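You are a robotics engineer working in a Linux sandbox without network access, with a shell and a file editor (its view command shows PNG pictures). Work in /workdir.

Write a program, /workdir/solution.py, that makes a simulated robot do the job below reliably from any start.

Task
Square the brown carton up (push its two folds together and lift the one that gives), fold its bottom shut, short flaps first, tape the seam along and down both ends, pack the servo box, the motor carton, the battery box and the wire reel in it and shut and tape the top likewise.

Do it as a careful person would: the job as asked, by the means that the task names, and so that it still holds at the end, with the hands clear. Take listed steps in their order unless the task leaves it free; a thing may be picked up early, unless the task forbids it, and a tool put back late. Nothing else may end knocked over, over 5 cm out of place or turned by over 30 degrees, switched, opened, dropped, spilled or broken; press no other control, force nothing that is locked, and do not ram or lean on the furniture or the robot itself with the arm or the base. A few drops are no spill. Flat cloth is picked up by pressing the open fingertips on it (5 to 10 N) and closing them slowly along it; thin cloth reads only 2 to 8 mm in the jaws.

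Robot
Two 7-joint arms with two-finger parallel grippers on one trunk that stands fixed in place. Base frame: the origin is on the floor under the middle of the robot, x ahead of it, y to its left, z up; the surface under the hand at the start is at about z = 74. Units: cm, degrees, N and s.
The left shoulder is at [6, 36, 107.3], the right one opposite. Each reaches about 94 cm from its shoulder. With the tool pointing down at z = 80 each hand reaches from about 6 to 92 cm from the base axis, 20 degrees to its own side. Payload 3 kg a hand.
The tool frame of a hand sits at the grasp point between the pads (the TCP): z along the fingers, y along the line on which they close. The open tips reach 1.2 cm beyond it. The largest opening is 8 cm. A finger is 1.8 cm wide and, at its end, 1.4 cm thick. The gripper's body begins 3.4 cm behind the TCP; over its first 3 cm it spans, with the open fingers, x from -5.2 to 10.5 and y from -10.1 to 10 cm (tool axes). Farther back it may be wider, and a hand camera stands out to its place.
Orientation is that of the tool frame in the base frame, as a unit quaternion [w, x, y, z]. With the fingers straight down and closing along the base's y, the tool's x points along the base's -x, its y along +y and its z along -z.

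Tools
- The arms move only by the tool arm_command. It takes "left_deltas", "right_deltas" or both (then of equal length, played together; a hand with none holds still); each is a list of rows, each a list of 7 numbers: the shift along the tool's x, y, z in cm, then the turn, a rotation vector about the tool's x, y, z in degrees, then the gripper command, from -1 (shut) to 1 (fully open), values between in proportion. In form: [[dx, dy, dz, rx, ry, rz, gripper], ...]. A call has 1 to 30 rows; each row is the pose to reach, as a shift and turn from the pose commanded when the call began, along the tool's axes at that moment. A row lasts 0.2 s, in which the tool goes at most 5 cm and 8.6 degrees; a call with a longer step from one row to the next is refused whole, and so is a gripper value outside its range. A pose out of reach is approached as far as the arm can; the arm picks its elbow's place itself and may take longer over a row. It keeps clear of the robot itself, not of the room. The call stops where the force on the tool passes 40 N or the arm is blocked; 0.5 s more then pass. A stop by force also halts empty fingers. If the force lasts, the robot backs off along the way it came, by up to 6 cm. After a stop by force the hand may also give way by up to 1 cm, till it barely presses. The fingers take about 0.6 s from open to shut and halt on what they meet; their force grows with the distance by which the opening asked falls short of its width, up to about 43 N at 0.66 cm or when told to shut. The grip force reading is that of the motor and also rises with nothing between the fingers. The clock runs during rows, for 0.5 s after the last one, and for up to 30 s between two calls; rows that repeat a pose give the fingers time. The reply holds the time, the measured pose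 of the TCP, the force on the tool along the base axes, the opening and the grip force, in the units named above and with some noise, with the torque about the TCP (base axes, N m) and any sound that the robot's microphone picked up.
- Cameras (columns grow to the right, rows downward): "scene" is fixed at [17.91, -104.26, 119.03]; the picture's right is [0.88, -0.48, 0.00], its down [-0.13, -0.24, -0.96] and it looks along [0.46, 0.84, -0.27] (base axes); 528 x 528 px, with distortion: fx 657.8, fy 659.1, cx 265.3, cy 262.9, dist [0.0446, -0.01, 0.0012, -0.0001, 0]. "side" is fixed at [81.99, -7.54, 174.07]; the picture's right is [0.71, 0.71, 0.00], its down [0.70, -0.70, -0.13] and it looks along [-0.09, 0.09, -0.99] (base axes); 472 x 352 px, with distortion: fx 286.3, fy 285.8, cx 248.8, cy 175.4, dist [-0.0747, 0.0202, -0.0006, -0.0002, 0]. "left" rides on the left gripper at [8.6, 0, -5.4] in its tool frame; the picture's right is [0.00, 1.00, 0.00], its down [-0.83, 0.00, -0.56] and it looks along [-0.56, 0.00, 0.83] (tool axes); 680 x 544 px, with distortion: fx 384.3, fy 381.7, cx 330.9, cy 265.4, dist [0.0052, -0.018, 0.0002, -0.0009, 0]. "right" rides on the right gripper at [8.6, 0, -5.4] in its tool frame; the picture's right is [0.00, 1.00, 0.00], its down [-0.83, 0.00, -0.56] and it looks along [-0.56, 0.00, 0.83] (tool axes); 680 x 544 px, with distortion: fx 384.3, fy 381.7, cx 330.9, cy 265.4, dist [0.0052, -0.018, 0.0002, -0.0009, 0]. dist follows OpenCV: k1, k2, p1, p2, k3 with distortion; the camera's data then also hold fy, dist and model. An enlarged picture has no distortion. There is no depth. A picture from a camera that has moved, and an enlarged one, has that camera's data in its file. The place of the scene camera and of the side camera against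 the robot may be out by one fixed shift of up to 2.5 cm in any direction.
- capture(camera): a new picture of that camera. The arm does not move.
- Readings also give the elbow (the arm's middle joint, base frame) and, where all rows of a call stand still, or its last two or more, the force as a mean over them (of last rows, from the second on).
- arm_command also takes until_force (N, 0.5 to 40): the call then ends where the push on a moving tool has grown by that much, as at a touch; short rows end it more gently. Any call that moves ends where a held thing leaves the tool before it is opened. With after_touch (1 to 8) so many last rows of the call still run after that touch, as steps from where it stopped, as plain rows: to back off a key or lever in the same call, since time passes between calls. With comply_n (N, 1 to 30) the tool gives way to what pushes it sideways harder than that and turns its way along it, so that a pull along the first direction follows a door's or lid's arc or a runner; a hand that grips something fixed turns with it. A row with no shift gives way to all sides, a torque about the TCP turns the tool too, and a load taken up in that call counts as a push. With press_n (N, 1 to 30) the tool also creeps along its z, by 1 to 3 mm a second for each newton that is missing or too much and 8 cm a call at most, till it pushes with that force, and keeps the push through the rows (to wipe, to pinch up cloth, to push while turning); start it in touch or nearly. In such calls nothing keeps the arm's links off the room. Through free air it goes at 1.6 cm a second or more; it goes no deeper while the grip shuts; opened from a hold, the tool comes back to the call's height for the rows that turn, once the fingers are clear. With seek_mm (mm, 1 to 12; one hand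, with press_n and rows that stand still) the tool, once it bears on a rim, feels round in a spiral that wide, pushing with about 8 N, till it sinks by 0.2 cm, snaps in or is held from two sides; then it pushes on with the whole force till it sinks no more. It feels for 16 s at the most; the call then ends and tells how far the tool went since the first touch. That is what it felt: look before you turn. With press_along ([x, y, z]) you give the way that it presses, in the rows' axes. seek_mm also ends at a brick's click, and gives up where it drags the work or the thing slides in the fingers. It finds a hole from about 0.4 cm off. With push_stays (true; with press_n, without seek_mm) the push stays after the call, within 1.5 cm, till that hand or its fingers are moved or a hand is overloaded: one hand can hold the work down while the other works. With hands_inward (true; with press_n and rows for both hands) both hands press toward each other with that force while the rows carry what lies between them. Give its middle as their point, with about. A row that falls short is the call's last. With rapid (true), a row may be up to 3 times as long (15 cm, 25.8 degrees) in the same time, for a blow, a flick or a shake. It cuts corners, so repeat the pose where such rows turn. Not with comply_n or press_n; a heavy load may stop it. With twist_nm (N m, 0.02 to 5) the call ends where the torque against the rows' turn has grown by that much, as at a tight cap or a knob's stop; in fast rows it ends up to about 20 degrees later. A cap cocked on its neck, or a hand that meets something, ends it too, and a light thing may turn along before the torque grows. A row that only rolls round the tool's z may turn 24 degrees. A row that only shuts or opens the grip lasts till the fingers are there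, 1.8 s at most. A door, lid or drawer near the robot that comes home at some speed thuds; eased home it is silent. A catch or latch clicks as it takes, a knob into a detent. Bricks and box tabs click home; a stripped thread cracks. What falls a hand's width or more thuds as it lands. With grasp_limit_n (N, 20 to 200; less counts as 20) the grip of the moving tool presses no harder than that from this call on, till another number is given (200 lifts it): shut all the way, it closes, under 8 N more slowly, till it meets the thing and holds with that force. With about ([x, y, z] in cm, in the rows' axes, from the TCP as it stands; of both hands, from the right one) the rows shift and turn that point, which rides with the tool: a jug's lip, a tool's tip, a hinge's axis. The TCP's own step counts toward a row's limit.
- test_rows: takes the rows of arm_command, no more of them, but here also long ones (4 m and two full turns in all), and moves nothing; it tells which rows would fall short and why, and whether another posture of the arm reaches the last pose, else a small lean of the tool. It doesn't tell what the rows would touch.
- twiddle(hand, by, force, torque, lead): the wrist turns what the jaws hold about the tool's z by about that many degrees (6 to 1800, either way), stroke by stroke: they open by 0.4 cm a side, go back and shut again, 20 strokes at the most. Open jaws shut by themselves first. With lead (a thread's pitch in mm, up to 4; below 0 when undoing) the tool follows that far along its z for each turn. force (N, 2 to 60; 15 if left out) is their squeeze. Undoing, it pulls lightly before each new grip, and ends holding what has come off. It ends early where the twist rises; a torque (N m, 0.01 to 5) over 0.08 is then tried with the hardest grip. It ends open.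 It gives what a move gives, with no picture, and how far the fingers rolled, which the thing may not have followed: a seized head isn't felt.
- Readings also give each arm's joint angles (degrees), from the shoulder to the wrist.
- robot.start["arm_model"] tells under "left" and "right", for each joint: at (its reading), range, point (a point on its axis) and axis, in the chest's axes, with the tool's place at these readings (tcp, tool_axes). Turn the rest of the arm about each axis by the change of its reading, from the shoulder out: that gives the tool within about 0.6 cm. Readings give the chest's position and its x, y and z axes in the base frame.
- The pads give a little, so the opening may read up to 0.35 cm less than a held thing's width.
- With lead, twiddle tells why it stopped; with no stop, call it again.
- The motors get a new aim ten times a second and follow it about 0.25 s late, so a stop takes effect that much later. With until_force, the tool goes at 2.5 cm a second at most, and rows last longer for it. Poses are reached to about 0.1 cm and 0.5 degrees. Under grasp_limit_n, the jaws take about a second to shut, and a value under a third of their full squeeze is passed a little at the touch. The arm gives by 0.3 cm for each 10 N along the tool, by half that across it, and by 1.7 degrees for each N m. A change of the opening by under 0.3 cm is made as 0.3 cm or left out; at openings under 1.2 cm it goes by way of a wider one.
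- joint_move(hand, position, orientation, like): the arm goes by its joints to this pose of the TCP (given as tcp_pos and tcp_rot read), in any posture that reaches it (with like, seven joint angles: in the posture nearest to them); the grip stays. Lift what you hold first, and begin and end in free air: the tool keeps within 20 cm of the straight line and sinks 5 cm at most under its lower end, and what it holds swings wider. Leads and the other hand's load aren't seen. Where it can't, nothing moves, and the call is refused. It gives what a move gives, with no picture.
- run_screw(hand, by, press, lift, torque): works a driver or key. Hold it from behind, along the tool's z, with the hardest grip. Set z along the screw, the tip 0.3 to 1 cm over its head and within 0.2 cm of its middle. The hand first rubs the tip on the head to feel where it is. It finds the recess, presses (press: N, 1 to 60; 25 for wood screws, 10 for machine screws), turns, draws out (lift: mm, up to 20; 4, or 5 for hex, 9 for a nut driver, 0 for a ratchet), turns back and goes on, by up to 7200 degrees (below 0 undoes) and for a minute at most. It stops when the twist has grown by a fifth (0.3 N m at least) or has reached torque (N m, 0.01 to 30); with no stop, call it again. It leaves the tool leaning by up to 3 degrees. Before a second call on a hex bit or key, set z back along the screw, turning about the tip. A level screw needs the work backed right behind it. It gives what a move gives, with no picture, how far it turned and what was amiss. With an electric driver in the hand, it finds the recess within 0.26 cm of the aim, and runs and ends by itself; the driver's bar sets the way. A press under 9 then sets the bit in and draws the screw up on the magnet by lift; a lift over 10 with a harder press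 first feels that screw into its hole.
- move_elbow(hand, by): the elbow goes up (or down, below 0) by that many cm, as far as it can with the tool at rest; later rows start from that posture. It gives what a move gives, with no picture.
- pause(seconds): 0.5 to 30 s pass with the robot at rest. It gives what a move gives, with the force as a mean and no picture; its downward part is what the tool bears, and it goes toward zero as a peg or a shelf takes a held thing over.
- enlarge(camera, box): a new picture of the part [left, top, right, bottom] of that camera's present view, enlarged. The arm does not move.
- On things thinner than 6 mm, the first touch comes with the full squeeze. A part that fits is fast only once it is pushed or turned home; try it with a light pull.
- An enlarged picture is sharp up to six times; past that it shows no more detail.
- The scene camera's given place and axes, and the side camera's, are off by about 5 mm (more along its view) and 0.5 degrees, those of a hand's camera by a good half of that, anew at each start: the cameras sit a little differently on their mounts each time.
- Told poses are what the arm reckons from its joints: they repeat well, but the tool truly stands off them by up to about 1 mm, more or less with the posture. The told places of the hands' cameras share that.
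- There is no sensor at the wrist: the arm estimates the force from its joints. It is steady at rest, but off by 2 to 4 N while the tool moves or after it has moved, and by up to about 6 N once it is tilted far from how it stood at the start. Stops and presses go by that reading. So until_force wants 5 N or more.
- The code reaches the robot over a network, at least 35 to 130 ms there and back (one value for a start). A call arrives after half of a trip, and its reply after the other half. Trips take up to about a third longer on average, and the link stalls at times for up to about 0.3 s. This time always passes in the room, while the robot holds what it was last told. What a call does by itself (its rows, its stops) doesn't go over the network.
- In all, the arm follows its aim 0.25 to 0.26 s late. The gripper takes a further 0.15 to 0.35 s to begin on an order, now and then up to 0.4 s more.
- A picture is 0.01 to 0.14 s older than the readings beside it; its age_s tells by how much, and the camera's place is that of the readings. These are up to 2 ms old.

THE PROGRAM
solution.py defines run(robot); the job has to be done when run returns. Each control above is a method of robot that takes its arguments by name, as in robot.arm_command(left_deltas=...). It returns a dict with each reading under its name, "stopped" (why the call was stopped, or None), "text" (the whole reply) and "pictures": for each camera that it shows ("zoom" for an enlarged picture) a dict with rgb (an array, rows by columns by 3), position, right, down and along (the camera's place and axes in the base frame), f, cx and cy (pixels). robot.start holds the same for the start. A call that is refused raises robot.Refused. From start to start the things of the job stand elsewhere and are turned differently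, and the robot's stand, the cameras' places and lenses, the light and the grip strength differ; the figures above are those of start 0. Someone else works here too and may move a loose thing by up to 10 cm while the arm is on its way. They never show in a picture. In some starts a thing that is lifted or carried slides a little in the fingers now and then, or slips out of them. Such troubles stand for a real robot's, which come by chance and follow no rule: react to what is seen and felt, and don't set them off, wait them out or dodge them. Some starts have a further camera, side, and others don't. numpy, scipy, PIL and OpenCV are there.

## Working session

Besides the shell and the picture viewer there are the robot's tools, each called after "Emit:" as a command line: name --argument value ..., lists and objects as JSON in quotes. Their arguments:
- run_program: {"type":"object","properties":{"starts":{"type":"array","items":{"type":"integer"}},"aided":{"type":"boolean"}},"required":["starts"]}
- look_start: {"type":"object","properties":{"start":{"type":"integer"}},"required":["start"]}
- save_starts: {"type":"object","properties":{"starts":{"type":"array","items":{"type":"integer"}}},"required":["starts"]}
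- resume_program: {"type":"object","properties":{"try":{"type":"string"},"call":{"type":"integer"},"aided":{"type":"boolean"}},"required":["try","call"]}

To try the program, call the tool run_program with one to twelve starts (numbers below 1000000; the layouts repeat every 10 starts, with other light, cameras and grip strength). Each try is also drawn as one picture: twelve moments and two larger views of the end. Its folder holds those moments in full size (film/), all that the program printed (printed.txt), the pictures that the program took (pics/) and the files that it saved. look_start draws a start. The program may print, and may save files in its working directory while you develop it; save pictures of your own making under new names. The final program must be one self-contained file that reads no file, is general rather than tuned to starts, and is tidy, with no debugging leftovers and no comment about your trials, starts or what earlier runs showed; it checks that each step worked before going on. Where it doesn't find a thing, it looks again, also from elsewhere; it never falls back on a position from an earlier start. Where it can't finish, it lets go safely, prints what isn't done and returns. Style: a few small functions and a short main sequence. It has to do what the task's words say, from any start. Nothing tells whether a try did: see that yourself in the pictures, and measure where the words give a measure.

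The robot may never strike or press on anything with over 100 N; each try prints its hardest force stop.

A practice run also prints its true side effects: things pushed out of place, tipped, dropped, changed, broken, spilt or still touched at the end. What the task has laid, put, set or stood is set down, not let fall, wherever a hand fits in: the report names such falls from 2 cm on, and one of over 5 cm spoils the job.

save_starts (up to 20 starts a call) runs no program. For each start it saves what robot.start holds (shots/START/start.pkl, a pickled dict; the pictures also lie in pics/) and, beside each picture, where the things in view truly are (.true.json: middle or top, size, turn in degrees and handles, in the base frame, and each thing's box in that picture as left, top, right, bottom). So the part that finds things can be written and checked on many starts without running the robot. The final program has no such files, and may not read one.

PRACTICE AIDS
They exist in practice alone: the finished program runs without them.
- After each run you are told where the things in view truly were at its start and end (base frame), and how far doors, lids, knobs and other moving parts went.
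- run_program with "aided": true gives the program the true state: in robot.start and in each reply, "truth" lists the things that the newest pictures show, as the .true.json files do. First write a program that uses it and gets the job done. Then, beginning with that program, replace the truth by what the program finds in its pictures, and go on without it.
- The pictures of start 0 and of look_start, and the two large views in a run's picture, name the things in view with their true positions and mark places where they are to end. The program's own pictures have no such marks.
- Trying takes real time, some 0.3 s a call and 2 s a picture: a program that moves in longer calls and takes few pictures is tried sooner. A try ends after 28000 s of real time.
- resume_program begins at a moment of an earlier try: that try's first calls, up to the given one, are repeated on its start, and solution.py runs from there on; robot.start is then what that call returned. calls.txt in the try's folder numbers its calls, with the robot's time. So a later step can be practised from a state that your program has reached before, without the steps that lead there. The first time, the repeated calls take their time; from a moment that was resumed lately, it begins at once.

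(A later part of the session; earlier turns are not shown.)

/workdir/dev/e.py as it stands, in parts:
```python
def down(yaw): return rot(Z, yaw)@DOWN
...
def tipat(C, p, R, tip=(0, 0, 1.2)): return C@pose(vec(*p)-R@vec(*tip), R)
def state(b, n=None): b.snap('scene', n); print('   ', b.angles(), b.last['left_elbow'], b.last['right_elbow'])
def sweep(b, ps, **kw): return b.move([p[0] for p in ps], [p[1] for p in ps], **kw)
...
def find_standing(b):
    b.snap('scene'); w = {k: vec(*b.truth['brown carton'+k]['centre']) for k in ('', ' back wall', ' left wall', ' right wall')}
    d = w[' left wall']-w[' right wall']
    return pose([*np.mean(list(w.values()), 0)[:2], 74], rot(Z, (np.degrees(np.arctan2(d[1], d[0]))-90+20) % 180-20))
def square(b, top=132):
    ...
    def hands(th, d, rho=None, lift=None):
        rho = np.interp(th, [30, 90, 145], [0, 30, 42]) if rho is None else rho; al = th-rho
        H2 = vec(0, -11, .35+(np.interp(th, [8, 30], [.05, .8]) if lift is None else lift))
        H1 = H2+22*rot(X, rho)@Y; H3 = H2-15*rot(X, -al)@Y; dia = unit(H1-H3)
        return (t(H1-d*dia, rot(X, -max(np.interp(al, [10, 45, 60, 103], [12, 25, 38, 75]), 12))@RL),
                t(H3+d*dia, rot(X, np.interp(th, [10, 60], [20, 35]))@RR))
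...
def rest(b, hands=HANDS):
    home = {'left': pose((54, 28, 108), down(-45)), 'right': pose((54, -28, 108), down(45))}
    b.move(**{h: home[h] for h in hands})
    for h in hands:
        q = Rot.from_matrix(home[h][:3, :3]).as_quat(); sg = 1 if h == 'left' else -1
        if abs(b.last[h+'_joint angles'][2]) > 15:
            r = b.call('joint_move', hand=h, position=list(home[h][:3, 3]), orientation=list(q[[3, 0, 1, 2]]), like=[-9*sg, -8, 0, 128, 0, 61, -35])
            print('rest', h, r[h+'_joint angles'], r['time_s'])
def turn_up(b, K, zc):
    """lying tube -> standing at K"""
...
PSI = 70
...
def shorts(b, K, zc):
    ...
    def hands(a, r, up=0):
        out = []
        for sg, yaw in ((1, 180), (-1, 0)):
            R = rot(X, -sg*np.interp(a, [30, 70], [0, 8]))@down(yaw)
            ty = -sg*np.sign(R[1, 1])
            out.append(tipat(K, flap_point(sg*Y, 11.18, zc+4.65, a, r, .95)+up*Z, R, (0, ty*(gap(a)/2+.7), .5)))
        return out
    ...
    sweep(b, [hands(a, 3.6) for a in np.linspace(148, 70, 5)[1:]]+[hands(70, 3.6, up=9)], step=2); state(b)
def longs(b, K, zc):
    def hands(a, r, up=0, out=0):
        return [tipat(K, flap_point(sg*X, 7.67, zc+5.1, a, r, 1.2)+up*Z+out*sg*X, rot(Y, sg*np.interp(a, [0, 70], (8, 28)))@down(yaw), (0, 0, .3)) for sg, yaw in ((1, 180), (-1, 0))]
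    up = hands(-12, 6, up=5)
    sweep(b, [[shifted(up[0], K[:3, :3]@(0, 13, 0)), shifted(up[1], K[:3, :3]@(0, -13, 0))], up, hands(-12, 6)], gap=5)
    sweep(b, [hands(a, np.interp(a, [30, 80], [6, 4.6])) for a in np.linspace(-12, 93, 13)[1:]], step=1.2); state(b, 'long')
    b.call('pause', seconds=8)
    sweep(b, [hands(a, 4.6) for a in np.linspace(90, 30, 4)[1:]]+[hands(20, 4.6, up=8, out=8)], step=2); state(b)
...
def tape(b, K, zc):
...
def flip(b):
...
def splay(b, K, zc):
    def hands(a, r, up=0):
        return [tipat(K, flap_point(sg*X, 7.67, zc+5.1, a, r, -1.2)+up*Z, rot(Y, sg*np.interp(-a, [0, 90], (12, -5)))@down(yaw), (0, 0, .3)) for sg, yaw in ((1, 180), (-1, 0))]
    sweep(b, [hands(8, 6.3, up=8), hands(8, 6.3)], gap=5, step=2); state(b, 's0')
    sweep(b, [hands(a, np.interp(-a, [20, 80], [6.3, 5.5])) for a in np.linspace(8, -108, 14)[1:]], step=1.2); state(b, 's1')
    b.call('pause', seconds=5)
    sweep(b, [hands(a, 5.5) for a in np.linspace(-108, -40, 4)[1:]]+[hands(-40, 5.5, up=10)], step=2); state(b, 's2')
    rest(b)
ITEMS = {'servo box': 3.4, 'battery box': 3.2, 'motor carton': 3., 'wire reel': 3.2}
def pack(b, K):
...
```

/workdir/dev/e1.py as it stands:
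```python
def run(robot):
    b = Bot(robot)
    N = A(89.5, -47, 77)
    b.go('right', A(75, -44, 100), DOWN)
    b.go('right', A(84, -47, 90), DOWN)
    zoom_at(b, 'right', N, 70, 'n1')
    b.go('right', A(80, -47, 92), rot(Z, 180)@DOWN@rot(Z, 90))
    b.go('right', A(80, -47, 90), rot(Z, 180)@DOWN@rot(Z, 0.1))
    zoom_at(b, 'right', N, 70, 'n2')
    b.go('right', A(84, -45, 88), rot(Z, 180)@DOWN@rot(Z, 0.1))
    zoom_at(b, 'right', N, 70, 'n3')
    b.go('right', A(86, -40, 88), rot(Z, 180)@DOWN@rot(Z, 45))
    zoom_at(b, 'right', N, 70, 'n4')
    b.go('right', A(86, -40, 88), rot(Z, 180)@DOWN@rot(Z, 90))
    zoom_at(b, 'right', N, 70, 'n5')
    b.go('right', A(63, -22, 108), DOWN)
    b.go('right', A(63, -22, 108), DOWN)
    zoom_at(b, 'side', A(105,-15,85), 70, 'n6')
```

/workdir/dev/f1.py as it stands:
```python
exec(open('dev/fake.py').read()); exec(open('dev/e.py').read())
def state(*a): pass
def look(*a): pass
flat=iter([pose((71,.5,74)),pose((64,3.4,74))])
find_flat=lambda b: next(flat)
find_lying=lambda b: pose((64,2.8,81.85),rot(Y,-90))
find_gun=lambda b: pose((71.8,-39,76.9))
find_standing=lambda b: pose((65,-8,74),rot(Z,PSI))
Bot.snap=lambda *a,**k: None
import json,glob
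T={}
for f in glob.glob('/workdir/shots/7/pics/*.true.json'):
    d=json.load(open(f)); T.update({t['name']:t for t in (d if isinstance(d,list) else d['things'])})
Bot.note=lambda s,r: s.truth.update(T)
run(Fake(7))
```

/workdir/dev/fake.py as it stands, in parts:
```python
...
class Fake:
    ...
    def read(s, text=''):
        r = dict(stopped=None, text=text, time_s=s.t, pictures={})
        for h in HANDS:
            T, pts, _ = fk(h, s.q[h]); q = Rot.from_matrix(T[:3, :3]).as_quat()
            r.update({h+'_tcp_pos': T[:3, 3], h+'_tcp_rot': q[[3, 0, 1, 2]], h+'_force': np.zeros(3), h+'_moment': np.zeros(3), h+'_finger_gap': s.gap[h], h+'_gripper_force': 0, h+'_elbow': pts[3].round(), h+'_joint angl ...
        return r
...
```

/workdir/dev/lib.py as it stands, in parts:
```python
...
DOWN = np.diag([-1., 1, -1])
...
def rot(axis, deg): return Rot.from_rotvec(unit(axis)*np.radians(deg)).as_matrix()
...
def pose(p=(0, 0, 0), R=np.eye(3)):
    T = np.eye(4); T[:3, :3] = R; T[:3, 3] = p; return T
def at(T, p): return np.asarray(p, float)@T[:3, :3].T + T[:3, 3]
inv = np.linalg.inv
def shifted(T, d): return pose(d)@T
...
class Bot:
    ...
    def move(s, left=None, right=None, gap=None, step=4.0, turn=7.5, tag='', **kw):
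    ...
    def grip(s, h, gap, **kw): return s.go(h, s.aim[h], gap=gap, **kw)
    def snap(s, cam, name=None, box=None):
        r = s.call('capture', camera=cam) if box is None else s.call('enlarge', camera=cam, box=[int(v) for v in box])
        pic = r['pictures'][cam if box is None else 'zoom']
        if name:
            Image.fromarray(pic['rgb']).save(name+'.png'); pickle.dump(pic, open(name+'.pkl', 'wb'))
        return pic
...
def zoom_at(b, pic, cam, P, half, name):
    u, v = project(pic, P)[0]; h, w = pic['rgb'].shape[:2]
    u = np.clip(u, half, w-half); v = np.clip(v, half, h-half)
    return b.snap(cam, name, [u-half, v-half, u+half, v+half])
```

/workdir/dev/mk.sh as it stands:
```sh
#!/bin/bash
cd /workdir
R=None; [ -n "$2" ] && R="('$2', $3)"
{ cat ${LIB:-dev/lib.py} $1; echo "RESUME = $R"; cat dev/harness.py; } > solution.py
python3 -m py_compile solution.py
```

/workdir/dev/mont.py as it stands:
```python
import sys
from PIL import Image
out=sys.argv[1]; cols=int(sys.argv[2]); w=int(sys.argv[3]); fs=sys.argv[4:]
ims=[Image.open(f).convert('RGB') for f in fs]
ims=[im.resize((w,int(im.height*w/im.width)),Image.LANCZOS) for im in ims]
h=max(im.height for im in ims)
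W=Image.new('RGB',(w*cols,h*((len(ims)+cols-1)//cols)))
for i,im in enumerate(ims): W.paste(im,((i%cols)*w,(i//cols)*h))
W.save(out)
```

```bash
cd /workdir && python3 - <<'E'
s=open('dev/e.py').read()
a=s.index("ITEMS = {")
s=s[:a]+'''ITEMS = [('servo box', (6.2, 4.4, 3.4), 3.9, .9, 22), ('motor carton', (7.2, 4, 3), -3.6, .5, 24), ('battery box', (6.4, 3.6, 3.2), -3.6, 3.5, 12), ('wire reel', (5, 5, 3.2), 3.8, 3.9, 12)]
def pack(b, K):
    for i, (name, (l, w, h), n, floor, tilt) in enumerate(ITEMS):
        t = b.truth[name]; side = np.sign(n)
        yaw = (t['yaw']+150) % 180-150 if name != 'wire reel' else -60
        P = tipat(pose((*t['centre'][:2], 74.4), rot(Z, yaw)), (0, 0, h-.3), DOWN, (0, 0, 0))
        b.move(left=[shifted(P, (0, 0, 14)), shifted(P, (0, 0, 5))], gap=7.5); b.move(left=P, step=1.5); b.grip('left', 0, grasp_limit_n=20)
        b.move(left=shifted(P, (0, 0, 12)))
        Q = tipat(K, (n-side*l/2, 0, floor), down(90+90*side)@rot(Y, tilt), (-l/2, 0, h-.3))
        print(at(inv(K), Q[:3, 3]))
        back = -Q[:3, 2]*4+Z*14
        b.move(left=[pose((60, 20, 102), down(-60)), shifted(Q, back), shifted(Q, -Q[:3, 2]*2.5+Z*5)])
        b.move(left=Q, step=1); state(b, f'p{i}b'); b.grip('left', w+1.5)
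        b.move(left=[shifted(Q, -Q[:3, 2]*2.5+Z*5), shifted(Q, back)]); b.snap('left', f'p{i}c')
        b.move(left=pose((60, 20, 102), down(-60)))
def run(robot):
    b = Bot(robot)
    square(b)
    K = pose((64.3, -8, 74), rot(Z, PSI))
    turn_up(b, K, 12.6)
    rest(b); K = find_standing(b); print(K)
    shorts(b, K, 12.6)
    longs(b, K, 12.6)
    tape(b, K, 12.6)
    flip(b)
    K = find_standing(b); print(K)
    splay(b, K, 5.28)
    K = find_standing(b); print(K)
    pack(b, K)
    rest(b); K = find_standing(b); print(K)
    shorts(b, K, 5.28)
    longs(b, K, 5.28, True)
    tape(b, K, 5.28)
'''
s=s.replace("def longs(b, K, zc):","def longs(b, K, zc, splayed=False):")
s=s.replace('''    sweep(b, [[shifted(up[0], K[:3, :3]@(0, 13, 0)), shifted(up[1], K[:3, :3]@(0, -13, 0))], up, hands(-12, 6)], gap=5)
''','''    if splayed:
        low = lambda n, z, tilt: [tipat(K, (sg*n, 0, zc+z), rot(Y, sg*tilt)@down(yaw), (0, 0, .3)) for sg, yaw in ((1, 180), (-1, 0))]
        sweep(b, [low(19, 16, 28), low(17.5, 7, 28)], gap=5); state(b, 'l0')
        sweep(b, [low(14.8, 7.2, 28), low(12.6, 9.5, 22), hands(-12, 6)], step=1.2); state(b, 'l1')
    else: sweep(b, [[shifted(up[0], K[:3, :3]@(0, 13, 0)), shifted(up[1], K[:3, :3]@(0, -13, 0))], up, hands(-12, 6)], gap=5)
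''')
open('dev/e.py','w').write(s)
E
python3 dev/f1.py 2>&1 | grep -E "LIMIT|MISS|ELBOW|STRAIGHT|Error" | tail -n +11 | cut -c1-250; dev/mk.sh dev/e.py 031_start7 117
```

```text
(no output)
```

Emit:
resume_program --try "031_start7" --call 117 --aided true

```text
start 7: the program ran to its end; ended at 450 s after 102 calls; force stops 0; side effects: none; picture: runs/032_start7/film.png
truly, at the start (base frame, cm): brown carton middle [71.0, 0.5, 74.2], turned -90.0 degrees; servo box middle [66.9, 36.7, 76.1], turned 76.0 degrees; brown carton inside top [66.5, 0.5, 81.8], turned -90.0 degrees; motor carton middle [69.9, 45.0, 75.9], turned 158.0 degrees; battery box middle [77.1, 33.4, 76.0], turned 67.0 degrees; wire reel middle [80.1, 41.9, 76.0], turned 72.0 degrees; brown carton back bottom flap middle [62.1, -14.5, 75.1], turned to 0.0 degrees (shut 90.0, open 0.0); brown carton front bottom flap middle [62.1, 0.5, 74.2], turned to 0.0 degrees (shut 90.0, open 0.0); brown carton left bottom flap middle [62.5, 4.0, 74.8], turned to 0.0 degrees (shut 90.0, open 0.0); brown carton right bottom flap middle [62.5, -18.0, 74.4], turned to -0.0 degrees (shut 90.0, open 0.0); brown carton back wall middle [71.0, -14.5, 75.1], turned to 178.0 degrees (shut 90.0, open 0.0); brown carton left wall middle [71.0, 4.0, 74.8], turned to 2.0 degrees (shut 90.0, open 0.0); brown carton right wall middle [71.0, -18.1, 74.4], turned to 2.0 degrees (shut 90.0, open 0.0); spares tray middle [73.5, 39.2, 74.6], turned 72.0 degrees; brown carton back top flap middle [79.9, -14.5, 75.1], turned to 0.0 degrees (shut 90.0, open 0.0); brown carton front top flap middle [79.9, 0.5, 74.2], turned to 0.0 degrees (shut 90.0, open 0.0)
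truly, at the end (base frame, cm): brown carton middle [69.0, -0.2, 79.2], turned -18.0 degrees; servo box middle [68.1, -3.4, 76.0], turned 72.0 degrees; motor carton middle [65.8, -10.1, 75.8], turned -105.0 degrees; battery box middle [65.4, -11.5, 78.9], turned -108.0 degrees; wire reel middle [67.1, -5.8, 79.3], turned 27.0 degrees; brown carton back top flap middle [65.6, -11.3, 84.3], turned to 90.2 degrees (shut 90.0, open 0.0); brown carton back wall middle [64.4, -14.9, 79.2], turned to 90.7 degrees (shut 90.0, open 0.0); brown carton left top flap middle [59.7, -5.3, 83.9], turned to 90.0 degrees (shut 90.0, open 0.0); brown carton right top flap middle [73.7, -9.9, 83.9], turned to 90.0 degrees (shut 90.0, open 0.0); brown carton front top flap middle [67.8, -3.8, 84.3], turned to 90.3 degrees (shut 90.0, open 0.0); brown carton left wall middle [56.1, -4.1, 79.2], turned to 89.3 degrees (shut 90.0, open 0.0); red tape gun middle [72.1, -39.3, 76.9], turned 0.0 degrees; brown carton back bottom flap middle [65.6, -11.3, 74.2], turned to 90.0 degrees (shut 90.0, open 0.0); spares tray middle [73.5, 39.2, 74.6], turned 72.0 degrees; brown carton right wall middle [77.4, -11.0, 79.2], turned to 89.3 degrees (shut 90.0, open 0.0); brown carton left bottom flap middle [59.7, -5.3, 74.5], turned to 89.7 degrees (shut 90.0, open 0.0)
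truly, parts that move: brown carton back bottom flap turns from 90 (shut) to 0 (open) degrees: 0 at the start, 0 to 90.2 on the way, 90 at the end; brown carton front bottom flap turns from 90 (shut) to 0 (open) degrees: 0 at the start, 0 to 90.3 on the way, 90 at the end; brown carton left bottom flap turns from 90 (shut) to 0 (open) degrees: 0 at the start, 0 to 89.9 on the way, 89.7 at the end; brown carton right bottom flap turns from 90 (shut) to 0 (open) degrees: -0 at the start, -0 to 90 on the way, 89.7 at the end; brown carton back wall turns from 90 (shut) to 0 (open) degrees: 178 at the start, 90.7 to 178 on the way, 90.7 at the end; brown carton left wall turns from 90 (shut) to 0 (open) degrees: 2 at the start, 2 to 89.3 on the way, 89.3 at the end; brown carton right wall turns from 90 (shut) to 0 (open) degrees: 2 at the start, 2 to 89.3 on the way, 89.3 at the end; brown carton back top flap turns from 90 (shut) to 0 (open) degrees: 0 at the start, -105.9 to 90.3 on the way, 90.2 at the end
]
 [0.01 1 0 -39.11]
 [0 0 1 76.9]
 [0 0 0 1]]
#183  R[68.2 -41 82.9] F[1 1 0] g6.0
#184  R[68.2 -41 76.9] F[1 1 1] g6.0
#185  R[68.2 -41 76.9] F[1 1 2] g2.2
#186  R[66.1 -41.1 90.8] F[1 -1 -3] g2.2
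#187  R[87.7 -14.7 104.4] F[4 3 0] g2.2
#188  L[62.2 -6.2 91] F[-1 0 0] g6.0
#189  L[62.2 -6.2 86] F[0 1 8] g6.0 off 0.6,0
#190  R[88.9 -15.1 94.8] F[4 2 0] g2.2
#191  R[87.1 -14.5 94.8] F[11 2 -2] g2.2 off 0.3,2 heard: rip, snap, rip
    bbf=90 btf=89 bw=91 fbf=90 ftf=89 lbf=90 ltf=90 lw=89 rbf=90 rtf=90 rw=89 body [68.8, -0.2, 79.2] yaw -18.0 tilt 90 [26.7, 21.5, 128.01] [37.79, -37.11, 114.79]
      M [-0.97 0.18 0.71] F [5.01 -9.61 -1.8] [-6.4, 62.8, 17.5, 63.1, 89.4, 64.7, 72.7]
      gun lean -21 roller [-0.06 -12.32 5.14]
#195  R[87 -14.6 98.3] F[8 1 1] g2.2 off 0.2,2 heard: snap, rip, rip
#196  R[82.4 -13 101] F[8 1 10] g2.2 off 0.4,0 heard: rip, rip
#197  L[68.4 -2.3 88.1] F[0 0 -1] g6.0
    bbf=90 btf=90 bw=91 fbf=90 ftf=90 lbf=90 ltf=90 lw=89 rbf=90 rtf=90 rw=89 body [68.8, -0.2, 79.2] yaw -19.0 tilt 90 [37.09, 38.62, 116.8] [34.49, -37.49, 123.08]
#199  L[68.3 -2.3 86] F[-5 4 12] g6.0 off 0.5,0
#200  R[56.4 -4.2 103.1] F[4 2 -2] g2.2 heard: rip, rip, rip, rip
#201  R[40.3 1.2 94.1] F[4 3 0] g2.2
#202  R[41.5 0.8 90.2] F[-7 6 4] g2.2 off 0.6,2 heard: rip, rip, snap, rip
    bbf=90 btf=90 bw=91 fbf=90 ftf=90 lbf=90 ltf=90 lw=89 rbf=90 rtf=90 rw=89 body [69.1, -0.2, 79.2] yaw -18.0 tilt 90 [37.49, 38.2, 115.6] [24.1, -32.08, 134.21]
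      M [0.94 0.39 0.88] F [3.28 8.16 3.5] [-0.8, 21.1, 30.4, 149.9, 134.5, 74.7, -60.0]
      gun lean 60 roller [0.1 12.45 4.37]
#206  R[47 -1 94.9] F[0 4 0] g2.2 heard: rip, snap
    bbf=90 btf=90 bw=91 fbf=90 ftf=90 lbf=90 ltf=90 lw=89 rbf=90 rtf=90 rw=89 body [69.1, -0.3, 79.2] yaw -18.0 tilt 90 [37.52, 38.3, 115.6] [21.19, -33.21, 136.1]
      M [1.01 0.71 0.69] F [4.01 1.87 0.3] [-5.6, 14.7, 31.3, 146.0, 129.5, 70.1, -25.6]
      gun lean 35 roller [0.08 12.96 4.31]
#210  R[42.8 0.3 95.2] F[4 3 1] g2.2
#211  L[72.9 11.5 96.1] F[-1 -1 -2] g6.0
    bbf=90 btf=90 bw=91 fbf=90 ftf=90 lbf=90 ltf=90 lw=89 rbf=90 rtf=90 rw=89 body [69.0, -0.2, 79.2] yaw -18.0 tilt 90 [34.61, 44.51, 120.49] [18.79, -32.19, 137.1]
#213  R[65.5 -40.6 93.7] F[1 2 -4] g2.2
#214  R[68.2 -41.1 78.9] F[0 -1 -1] g2.2
#215  R[68.2 -41.1 77] F[0 0 -2] g2.2
#216  R[68.2 -41.1 77] F[0 0 2] g6.0
#217  R[68.2 -41.1 92] F[2 0 1] g6.0
#218  L[53.9 28 108] F[-2 -2 1] g6.0 R[54 -28 108] F[1 0 1] g6.0
rest left [0.1, -10.9, 8.8, 129.4, 2.1, 61.4, -37.3] 449.7
```

```bash
cd /workdir && cp dev/e.py dev/e4.py; sed -n 1,85p runs/032_start7/printed.txt | cut -c1-170 | grep -v "^ \[\|^\[\["; r=runs/032_start7; python3 dev/mont.py tmp/m.png 4 440 $r/p3c.png $r/short.png $r/l0.png $r/long.png $r/t1_5.28.png $r/t7_5.28.png $r/t8_5.28.png $r/film/$(ls $r/film | tail -1); ls $r/film
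```

```text
#118  L[66.8 36.7 82.4] F[-1 0 0] g7.5
#119  L[66.8 36.7 77.5] F[0 -1 1] g7.5
#120  L[66.9 36.7 77.5] F[-1 -1 2] g4.4
#121  L[66.8 36.7 89.5] F[-1 1 0] g4.4
[2.51 0 4.94]
#122  L[66.4 -7 86.4] F[-1 -1 0] g4.4
#123  L[66.6 -6.1 78.9] F[0 -1 1] g4.4
    bbf=90 btf=-62 bw=91 fbf=90 ftf=-61 lbf=90 ltf=0 lw=89 rbf=90 rtf=0 rw=89 body [68.2, -1.2, 79.2] yaw -18.0 tilt 90 [30.9, 16.4, 115.21] [8.1, -35.11, 139.92]
#125  L[66.6 -6.1 78.9] F[0 -1 2] g5.9
#126  L[66.2 -7.5 96.6] F[0 -2 1] g5.9
#128  L[59.9 20.1 102] F[0 -1 1] g5.9
#129  L[69.9 45 82.1] F[0 -2 2] g7.5
#130  L[69.9 45 77.1] F[-1 0 1] g7.5
#131  L[69.9 45 77.1] F[1 -1 0] g3.9
#132  L[69.9 45 89] F[-2 0 -1] g3.9
[-2.19 0 4.43]
#133  L[65.5 -9.6 85.8] F[-2 0 -1] g3.9
#134  L[65.3 -10.7 78.8] F[-2 -1 7] g3.9 off 0.4,0
    bbf=90 btf=-61 bw=91 fbf=90 ftf=-61 lbf=90 ltf=0 lw=89 rbf=90 rtf=0 rw=89 body [68.7, -0.3, 79.2] yaw -18.0 tilt 90 [31.2, 18.2, 117.92] [8.1, -35.11, 139.92]
#136  L[65.3 -10.7 78.8] F[0 0 0] g5.5 off 0.4,0
#137  L[65.7 -9 96] F[-2 1 -1] g5.5
#139  L[60 20 101.9] F[0 -1 0] g5.5
#140  L[77.1 33.4 82.3] F[-1 0 0] g7.5
#141  L[77.1 33.4 77.3] F[-2 -1 0] g7.5
#142  L[77.1 33.4 77.2] F[-1 -2 0] g3.6
#143  L[77.1 33.4 89.2] F[0 0 0] g3.6
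[-2.93 0 7]
#144  L[65.2 -10.8 88.5] F[-1 2 -1] g3.6
#145  L[65.1 -11.5 82.2] F[-4 2 19] g3.6 off 1.2,1
    bbf=90 btf=-61 bw=91 fbf=90 ftf=-61 lbf=90 ltf=0 lw=89 rbf=90 rtf=0 rw=89 body [68.8, -0.2, 79.2] yaw -18.0 tilt 90 [29.8, 17.1, 119.29] [8.1, -35.11, 139.92]
LOST? time_s: 309.7
left_tcp_pos: [65.14, -11.46, 82.31]
left_tcp_rot: [-0.079, -0.582, 0.807, -0.063]
left_force: [-0.8, 0.1, 0.5]
left_mean force: [-0.68, 0.01, 0.8]
left_moment: [-0.06, -0.1, 0.02]
left_finger_gap: 5.08
left_gripper_force: 0.1
left_joint angles: [39.5, 53.7, -3.6, 74.3, 18.3, 49.1, 97.4]
left_elbow: [29.69, 17.1, 119.4]
right_tcp_pos: [54.01, -28.03, 107.96]
right_tcp_rot: [-0.001, -0.385, 0.923, -0.001]
right_force: [0.0, -0.2, 1.1]
right_mean force: [0.07, -0.19, 1.13]
right_moment: [0.15, -0.09, -0.19]
right_finger_gap: 4.99
right_gripper_force: 0.2
right_joint angles: [4.0, -10.8, 5.2, 129.5, 0.9, 61.3, -36.6]
right_elbow: [8.1, -35.11, 139.92]
left joints allow a turn about the tool's z of: [340.0, -30.0]
chest position: [-0.0, -0.02, 107.3]
chest axes: [[1.0, 0.0, 0.0], [0.0, 1.0, 0.0], [0.0, 0.0, 1.0]]
#147  L[65.1 -11.5 82.3] F[-1 0 0] g5.1 off 1.3,1
LOST? time_s: 311.3
left_tcp_pos: [65.28, -10.21, 97.55]
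left_tcp_rot: [-0.09, -0.583, 0.805, -0.058]
left_force: [-0.7, -0.4, -1.0]
left_moment: [-0.01, -0.1, 0.08]
left_finger_gap: 5.08
left_gripper_force: 0.1
left_joint angles: [38.6, 40.7, -4.6, 73.7, 16.7, 63.5, 99.8]
left_elbow: [27.39, 19.81, 125.92]
right_tcp_pos: [54.04, -28.03, 107.95]
right_tcp_rot: [-0.001, -0.385, 0.923, -0.001]
right_force: [-0.3, -0.4, 0.9]
right_moment: [0.15, -0.11, -0.13]
right_finger_gap: 4.99
right_gripper_force: 0.1
right_joint angles: [4.0, -10.8, 5.2, 129.5, 0.9, 61.3, -36.6]
right_elbow: [8.1, -35.11, 139.92]
left joints allow a turn about the tool's z of: [330.0, -20.0]
chest position: [0.02, -0.03, 107.3]
chest axes: [[1.0, 0.0, -0.0002], [0.0, 1.0, 0.0001], [0.0002, -0.0001, 1.0]]
#148  L[65.3 -10.2 97.6] F[-1 0 -1] g5.1 off 1.4,1
#150  L[60 20 102] F[0 -1 1] g5.1
#151  L[80.1 41.8 82.1] F[-1 0 0] g7.5
#152  L[80.1 41.8 77.3] F[-1 -1 1] g7.5
#153  L[80.1 41.8 77.2] F[-2 -1 0] g4.9
#154  L[80 41.9 89.2] F[-1 -1 -1] g4.9
[3.14 0 7.26]
#155  L[66.7 -6.1 88.7] F[-2 -1 1] g4.9
00_191s.png
01_227s.png
02_257s.png
03_273s.png
04_308s.png
05_337s.png
06_356s.png
07_373s.png
08_399s.png
09_409s.png
10_428s.png
11_450s.png
```

View /workdir/tmp/m.png

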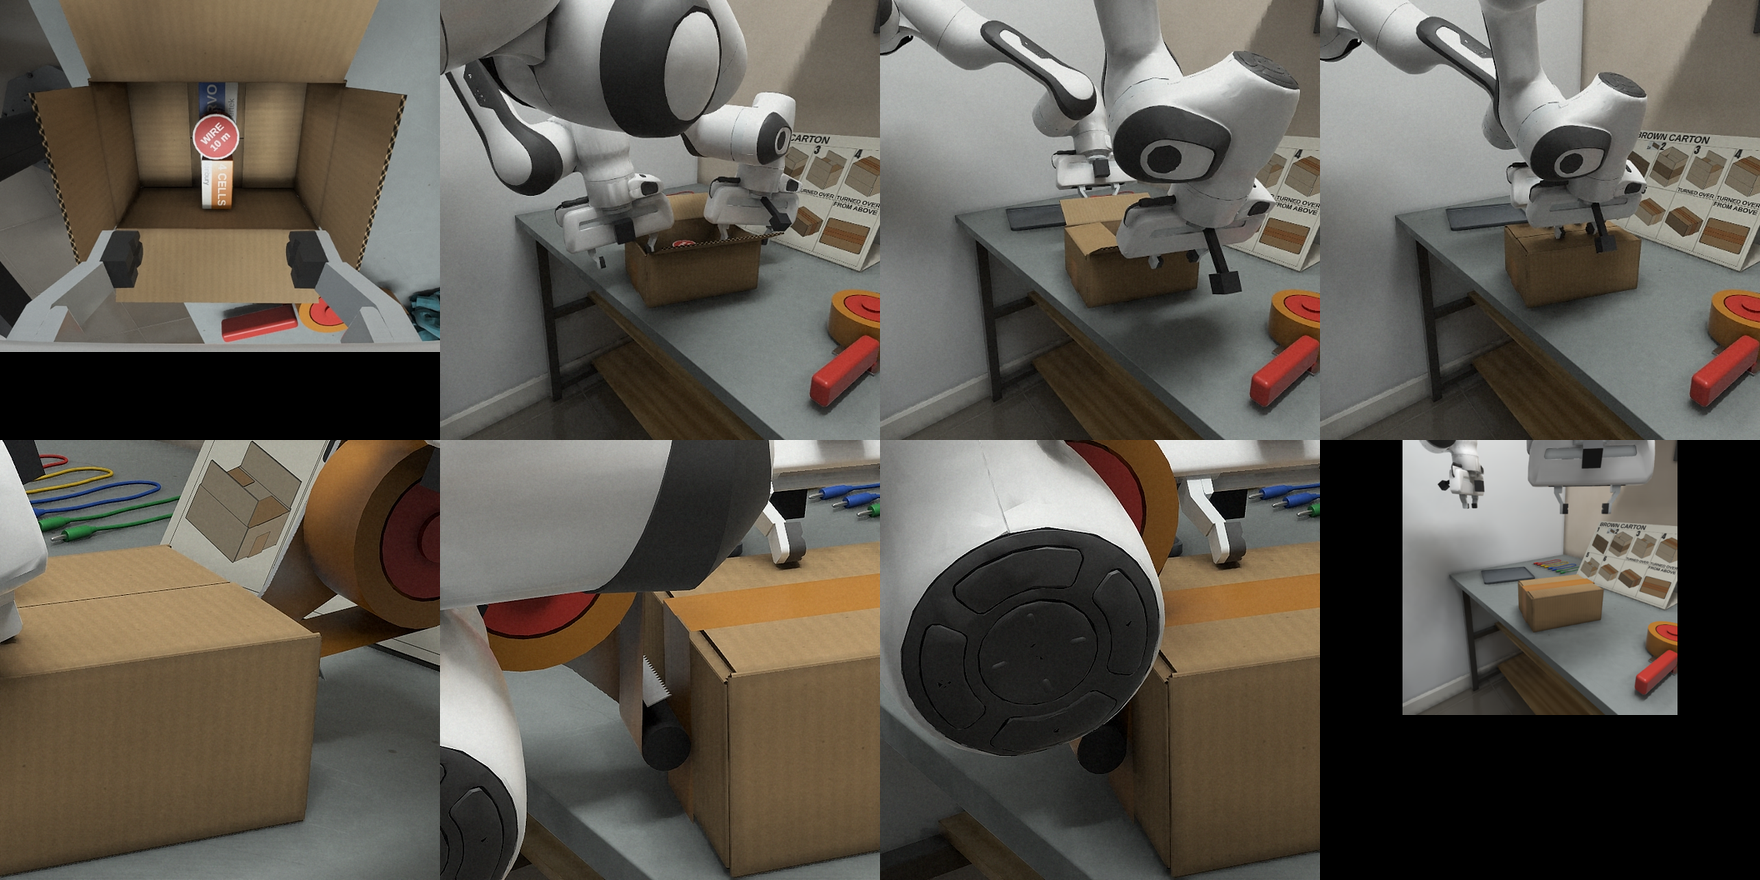

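View /workdir/runs/032_start7/film.png

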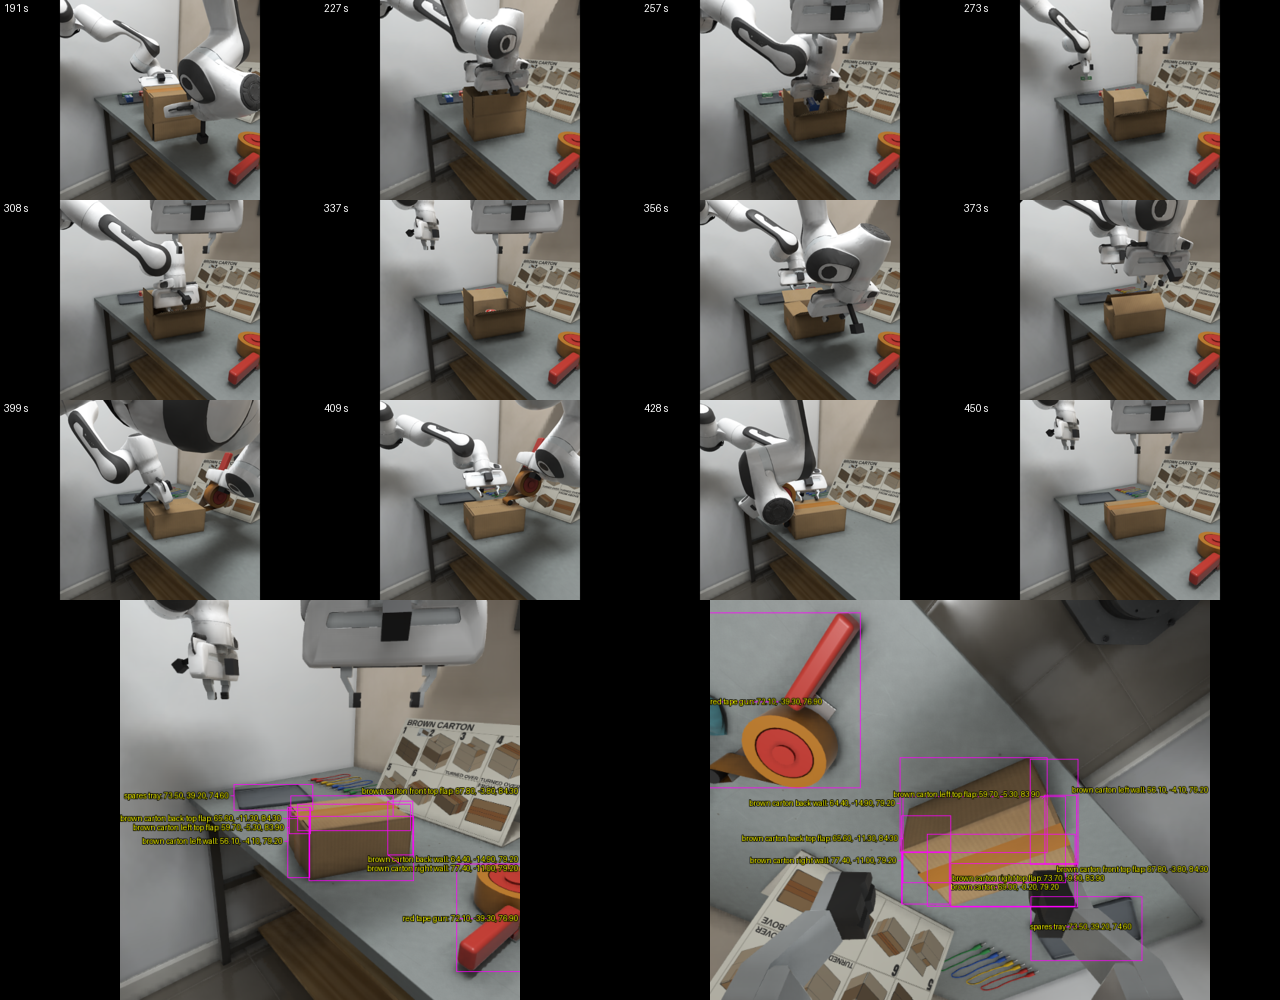

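```bash
cd /workdir
cp dev/e.py tmp/e1.py; cat >> tmp/e1.py <<'E'
    K = find_standing(b)
    b.move(right=[pose((66, -25, 108), down(100)), tipat(K, (0, -15.5, 20), down(90)@rot(Y, 5), (0, 0, 0))], gap=8); b.snap('right', 'far')
    b.move(right=[pose((66, -25, 108), down(100)), pose((54, -28, 108), down(45)), tipat(K, (0, 19, 18), down(-90)@rot(Y, 10), (0, 0, 0))]); b.snap('right', 'near')
    b.move(right=[tipat(K, (0, 4, 32), down(-90)@rot(Y, -15), (0, 0, 0))]); b.snap('right', 'top')
E
tail -1 runs/032_start7/calls.txt; dev/mk.sh tmp/e1.py 032_start7 219
```

```text
219 449.7 s joint_move
```

Emit:
resume_program --try "032_start7" --call 219 --aided true

```text
start 7: the program ran to its end; ended at 470 s after 7 calls; force stops 0; side effects: none; picture: runs/033_start7/film.png
truly, at the start (base frame, cm): brown carton middle [71.0, 0.5, 74.2], turned -90.0 degrees; servo box middle [66.9, 36.7, 76.1], turned 76.0 degrees; brown carton inside top [66.5, 0.5, 81.8], turned -90.0 degrees; motor carton middle [69.9, 45.0, 75.9], turned 158.0 degrees; battery box middle [77.1, 33.4, 76.0], turned 67.0 degrees; wire reel middle [80.1, 41.9, 76.0], turned 72.0 degrees; brown carton back bottom flap middle [62.1, -14.5, 75.1], turned to 0.0 degrees (shut 90.0, open 0.0); brown carton front bottom flap middle [62.1, 0.5, 74.2], turned to 0.0 degrees (shut 90.0, open 0.0); brown carton left bottom flap middle [62.5, 4.0, 74.8], turned to 0.0 degrees (shut 90.0, open 0.0); brown carton right bottom flap middle [62.5, -18.0, 74.4], turned to -0.0 degrees (shut 90.0, open 0.0); brown carton back wall middle [71.0, -14.5, 75.1], turned to 178.0 degrees (shut 90.0, open 0.0); brown carton left wall middle [71.0, 4.0, 74.8], turned to 2.0 degrees (shut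 90.0, open 0.0); brown carton right wall middle [71.0, -18.1, 74.4], turned to 2.0 degrees (shut 90.0, open 0.0); spares tray middle [73.5, 39.2, 74.6], turned 72.0 degrees; brown carton back top flap middle [79.9, -14.5, 75.1], turned to 0.0 degrees (shut 90.0, open 0.0); brown carton front top flap middle [79.9, 0.5, 74.2], turned to 0.0 degrees (shut 90.0, open 0.0)
truly, at the end (base frame, cm): brown carton middle [69.0, -0.2, 79.2], turned -18.0 degrees; servo box middle [68.1, -3.4, 76.0], turned 72.0 degrees; brown carton inside top [66.6, -7.5, 74.8], turned -18.0 degrees; motor carton middle [65.8, -10.1, 75.8], turned -105.0 degrees; battery box middle [65.4, -11.5, 78.9], turned -108.0 degrees; wire reel middle [67.1, -5.8, 79.3], turned 27.0 degrees; brown carton left top flap middle [59.7, -5.3, 83.9], turned to 90.0 degrees (shut 90.0, open 0.0); brown carton front top flap middle [67.8, -3.8, 84.3], turned to 90.3 degrees (shut 90.0, open 0.0); brown carton back top flap middle [65.6, -11.3, 84.3], turned to 90.2 degrees (shut 90.0, open 0.0); brown carton right top flap middle [73.7, -9.9, 83.9], turned to 90.0 degrees (shut 90.0, open 0.0); brown carton left wall middle [56.1, -4.1, 79.2], turned to 89.3 degrees (shut 90.0, open 0.0); brown carton back wall middle [64.4, -14.9, 79.2], turned to 90.7 degrees (shut 90.0, open 0.0); brown carton right wall middle [77.4, -11.0, 79.2], turned to 89.3 degrees (shut 90.0, open 0.0); brown carton left bottom flap middle [59.7, -5.3, 74.5], turned to 89.7 degrees (shut 90.0, open 0.0); brown carton front bottom flap middle [67.8, -3.8, 74.2], turned to 90.0 degrees (shut 90.0, open 0.0); brown carton back bottom flap middle [65.6, -11.3, 74.2], turned to 90.0 degrees (shut 90.0, open 0.0)
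truly, parts that move: brown carton back bottom flap turns from 90 (shut) to 0 (open) degrees: 0 at the start, 0 to 90 on the way, 90 at the end; brown carton front bottom flap turns from 90 (shut) to 0 (open) degrees: 0 at the start, 0 to 90.2 on the way, 90 at the end; brown carton left bottom flap turns from 90 (shut) to 0 (open) degrees: 0 at the start, 0 to 89.9 on the way, 89.7 at the end; brown carton right bottom flap turns from 90 (shut) to 0 (open) degrees: -0 at the start, -0 to 89.9 on the way, 89.7 at the end; brown carton back wall turns from 90 (shut) to 0 (open) degrees: 178 at the start, 90.7 to 178 on the way, 90.7 at the end; brown carton left wall turns from 90 (shut) to 0 (open) degrees: 2 at the start, 2 to 89.3 on the way, 89.3 at the end; brown carton right wall turns from 90 (shut) to 0 (open) degrees: 2 at the start, 2 to 89.3 on the way, 89.3 at the end; brown carton back top flap turns from 90 (shut) to 0 (open) degrees: 0 at the start, -61.6 to 90.3 on the way, 90.2 at the end
rest left [0.1, -10.9, 8.8, 129.4, 2.1, 61.4, -37.3] 449.7
#221  R[81.4 -12.4 94] F[2 0 1] g8.0
#223  R[48.6 -1.6 92] F[-1 1 1] g8.0
#225  R[62.9 -6.3 106] F[1 1 0] g8.0
```

```bash
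cd /workdir && r=runs/033_start7; python3 dev/mont.py tmp/m.png 3 600 $r/far.png $r/near.png $r/top.png runs/032_start7/p1c.png runs/032_start7/p2c.png runs/032_start7/t1_5.28.png
```

```text
(no output)
```

View /workdir/tmp/m.png

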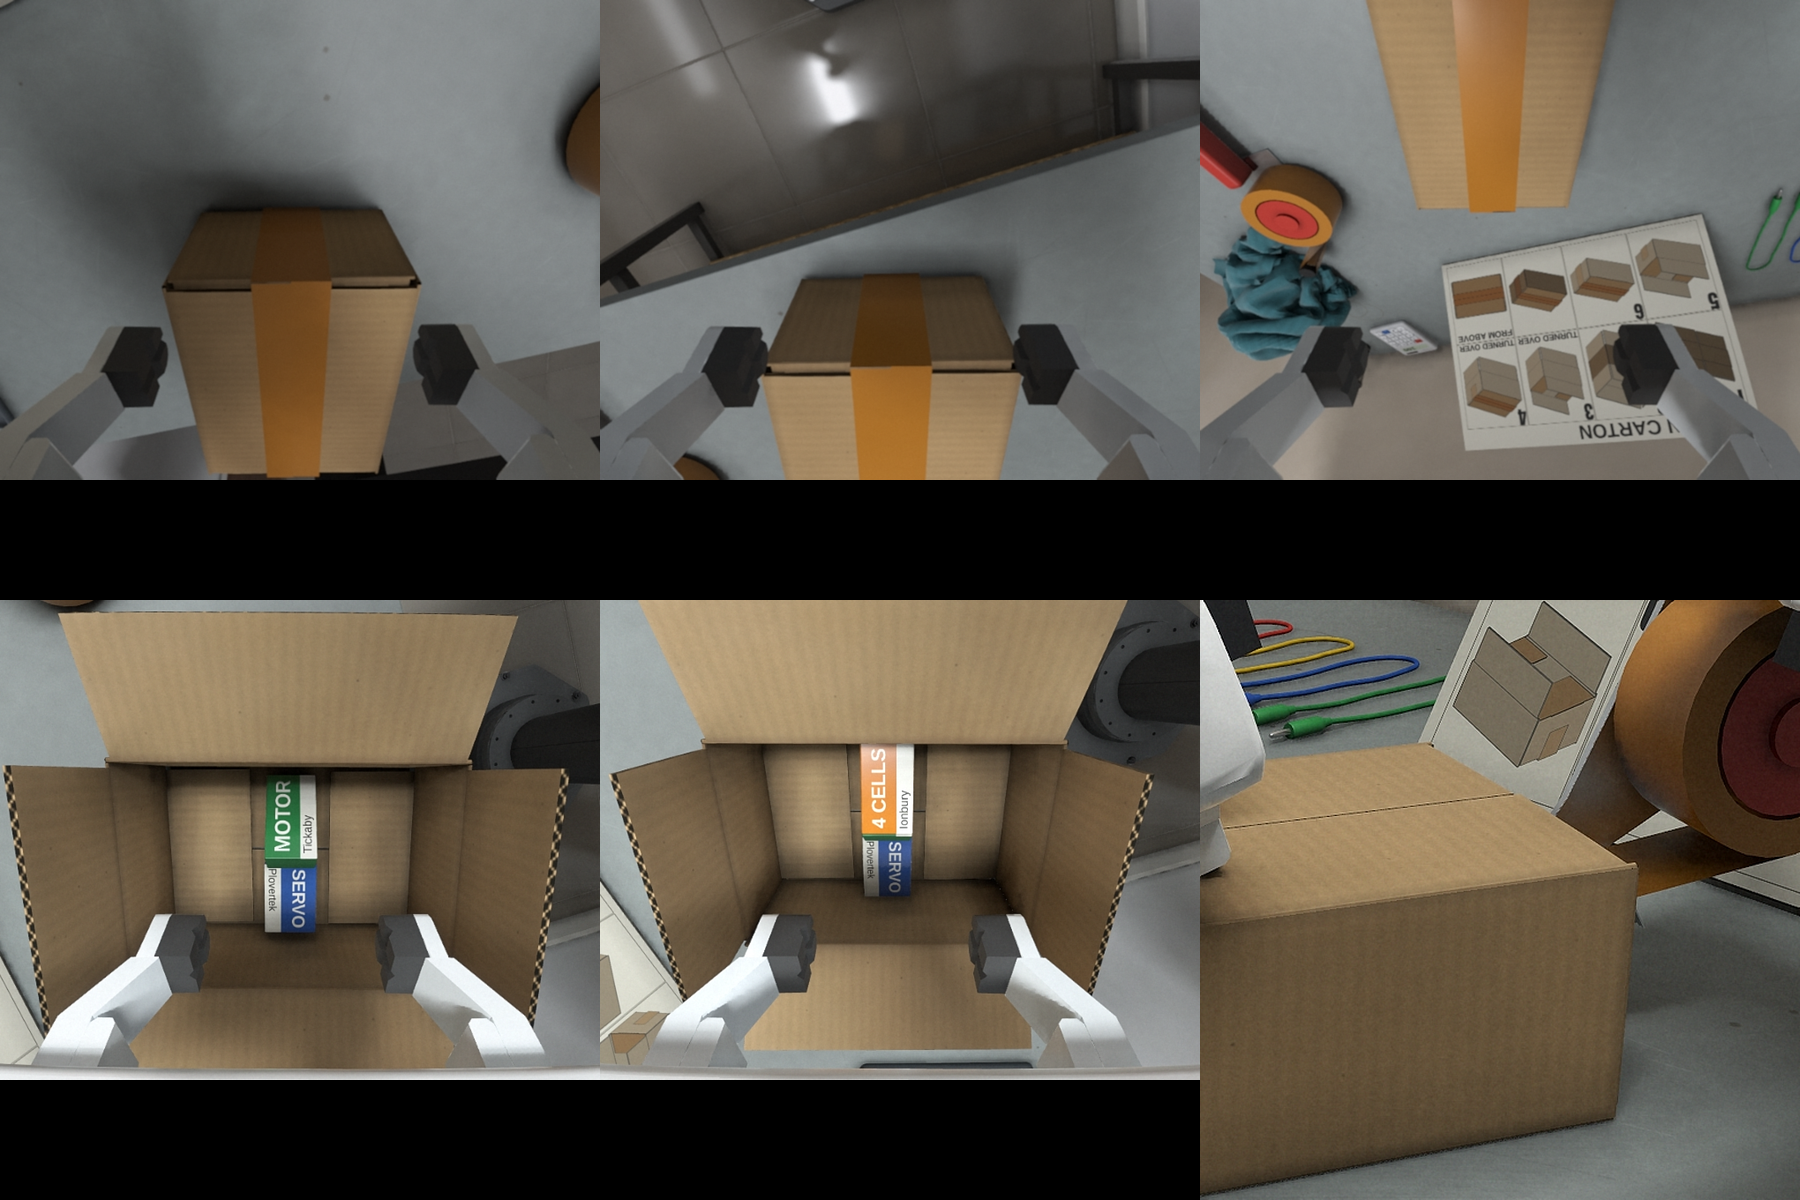

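```bash
cd /workdir && python3 - <<'E'
s=open('dev/e.py').read()
s=s[:s.index("    flip(b)\n    K = find_standing(b); print(K)\n    splay")]
s+='''    K = find_standing(b)
    b.move(right=[pose((66, -25, 110), down(100)), tipat(K, (0, -17, 25), down(90)@rot(Y, 0), (0, 0, 0))], gap=8); b.snap('right', 'far')
    b.move(right=[pose((66, -25, 110), down(100)), pose((54, -28, 108), down(45)), tipat(K, (0, 21, 22), down(-90)@rot(Y, -15), (0, 0, 0))]); b.snap('right', 'near')
    b.move(right=[pose((54, -28, 108), down(45)), pose((70, -20, 108), rot(Y, -15)@down(0))]); p = b.snap('right', 'board'); zoom_at(b, p, 'right', (97, -14, 84), 110, 'board2')
    print(K); pickle.dump(K, open('K.pkl', 'wb'))
'''
open('tmp/e1.py','w').write(s)
E
dev/mk.sh tmp/e1.py 028_start7 89
```

```text
(no output)
```

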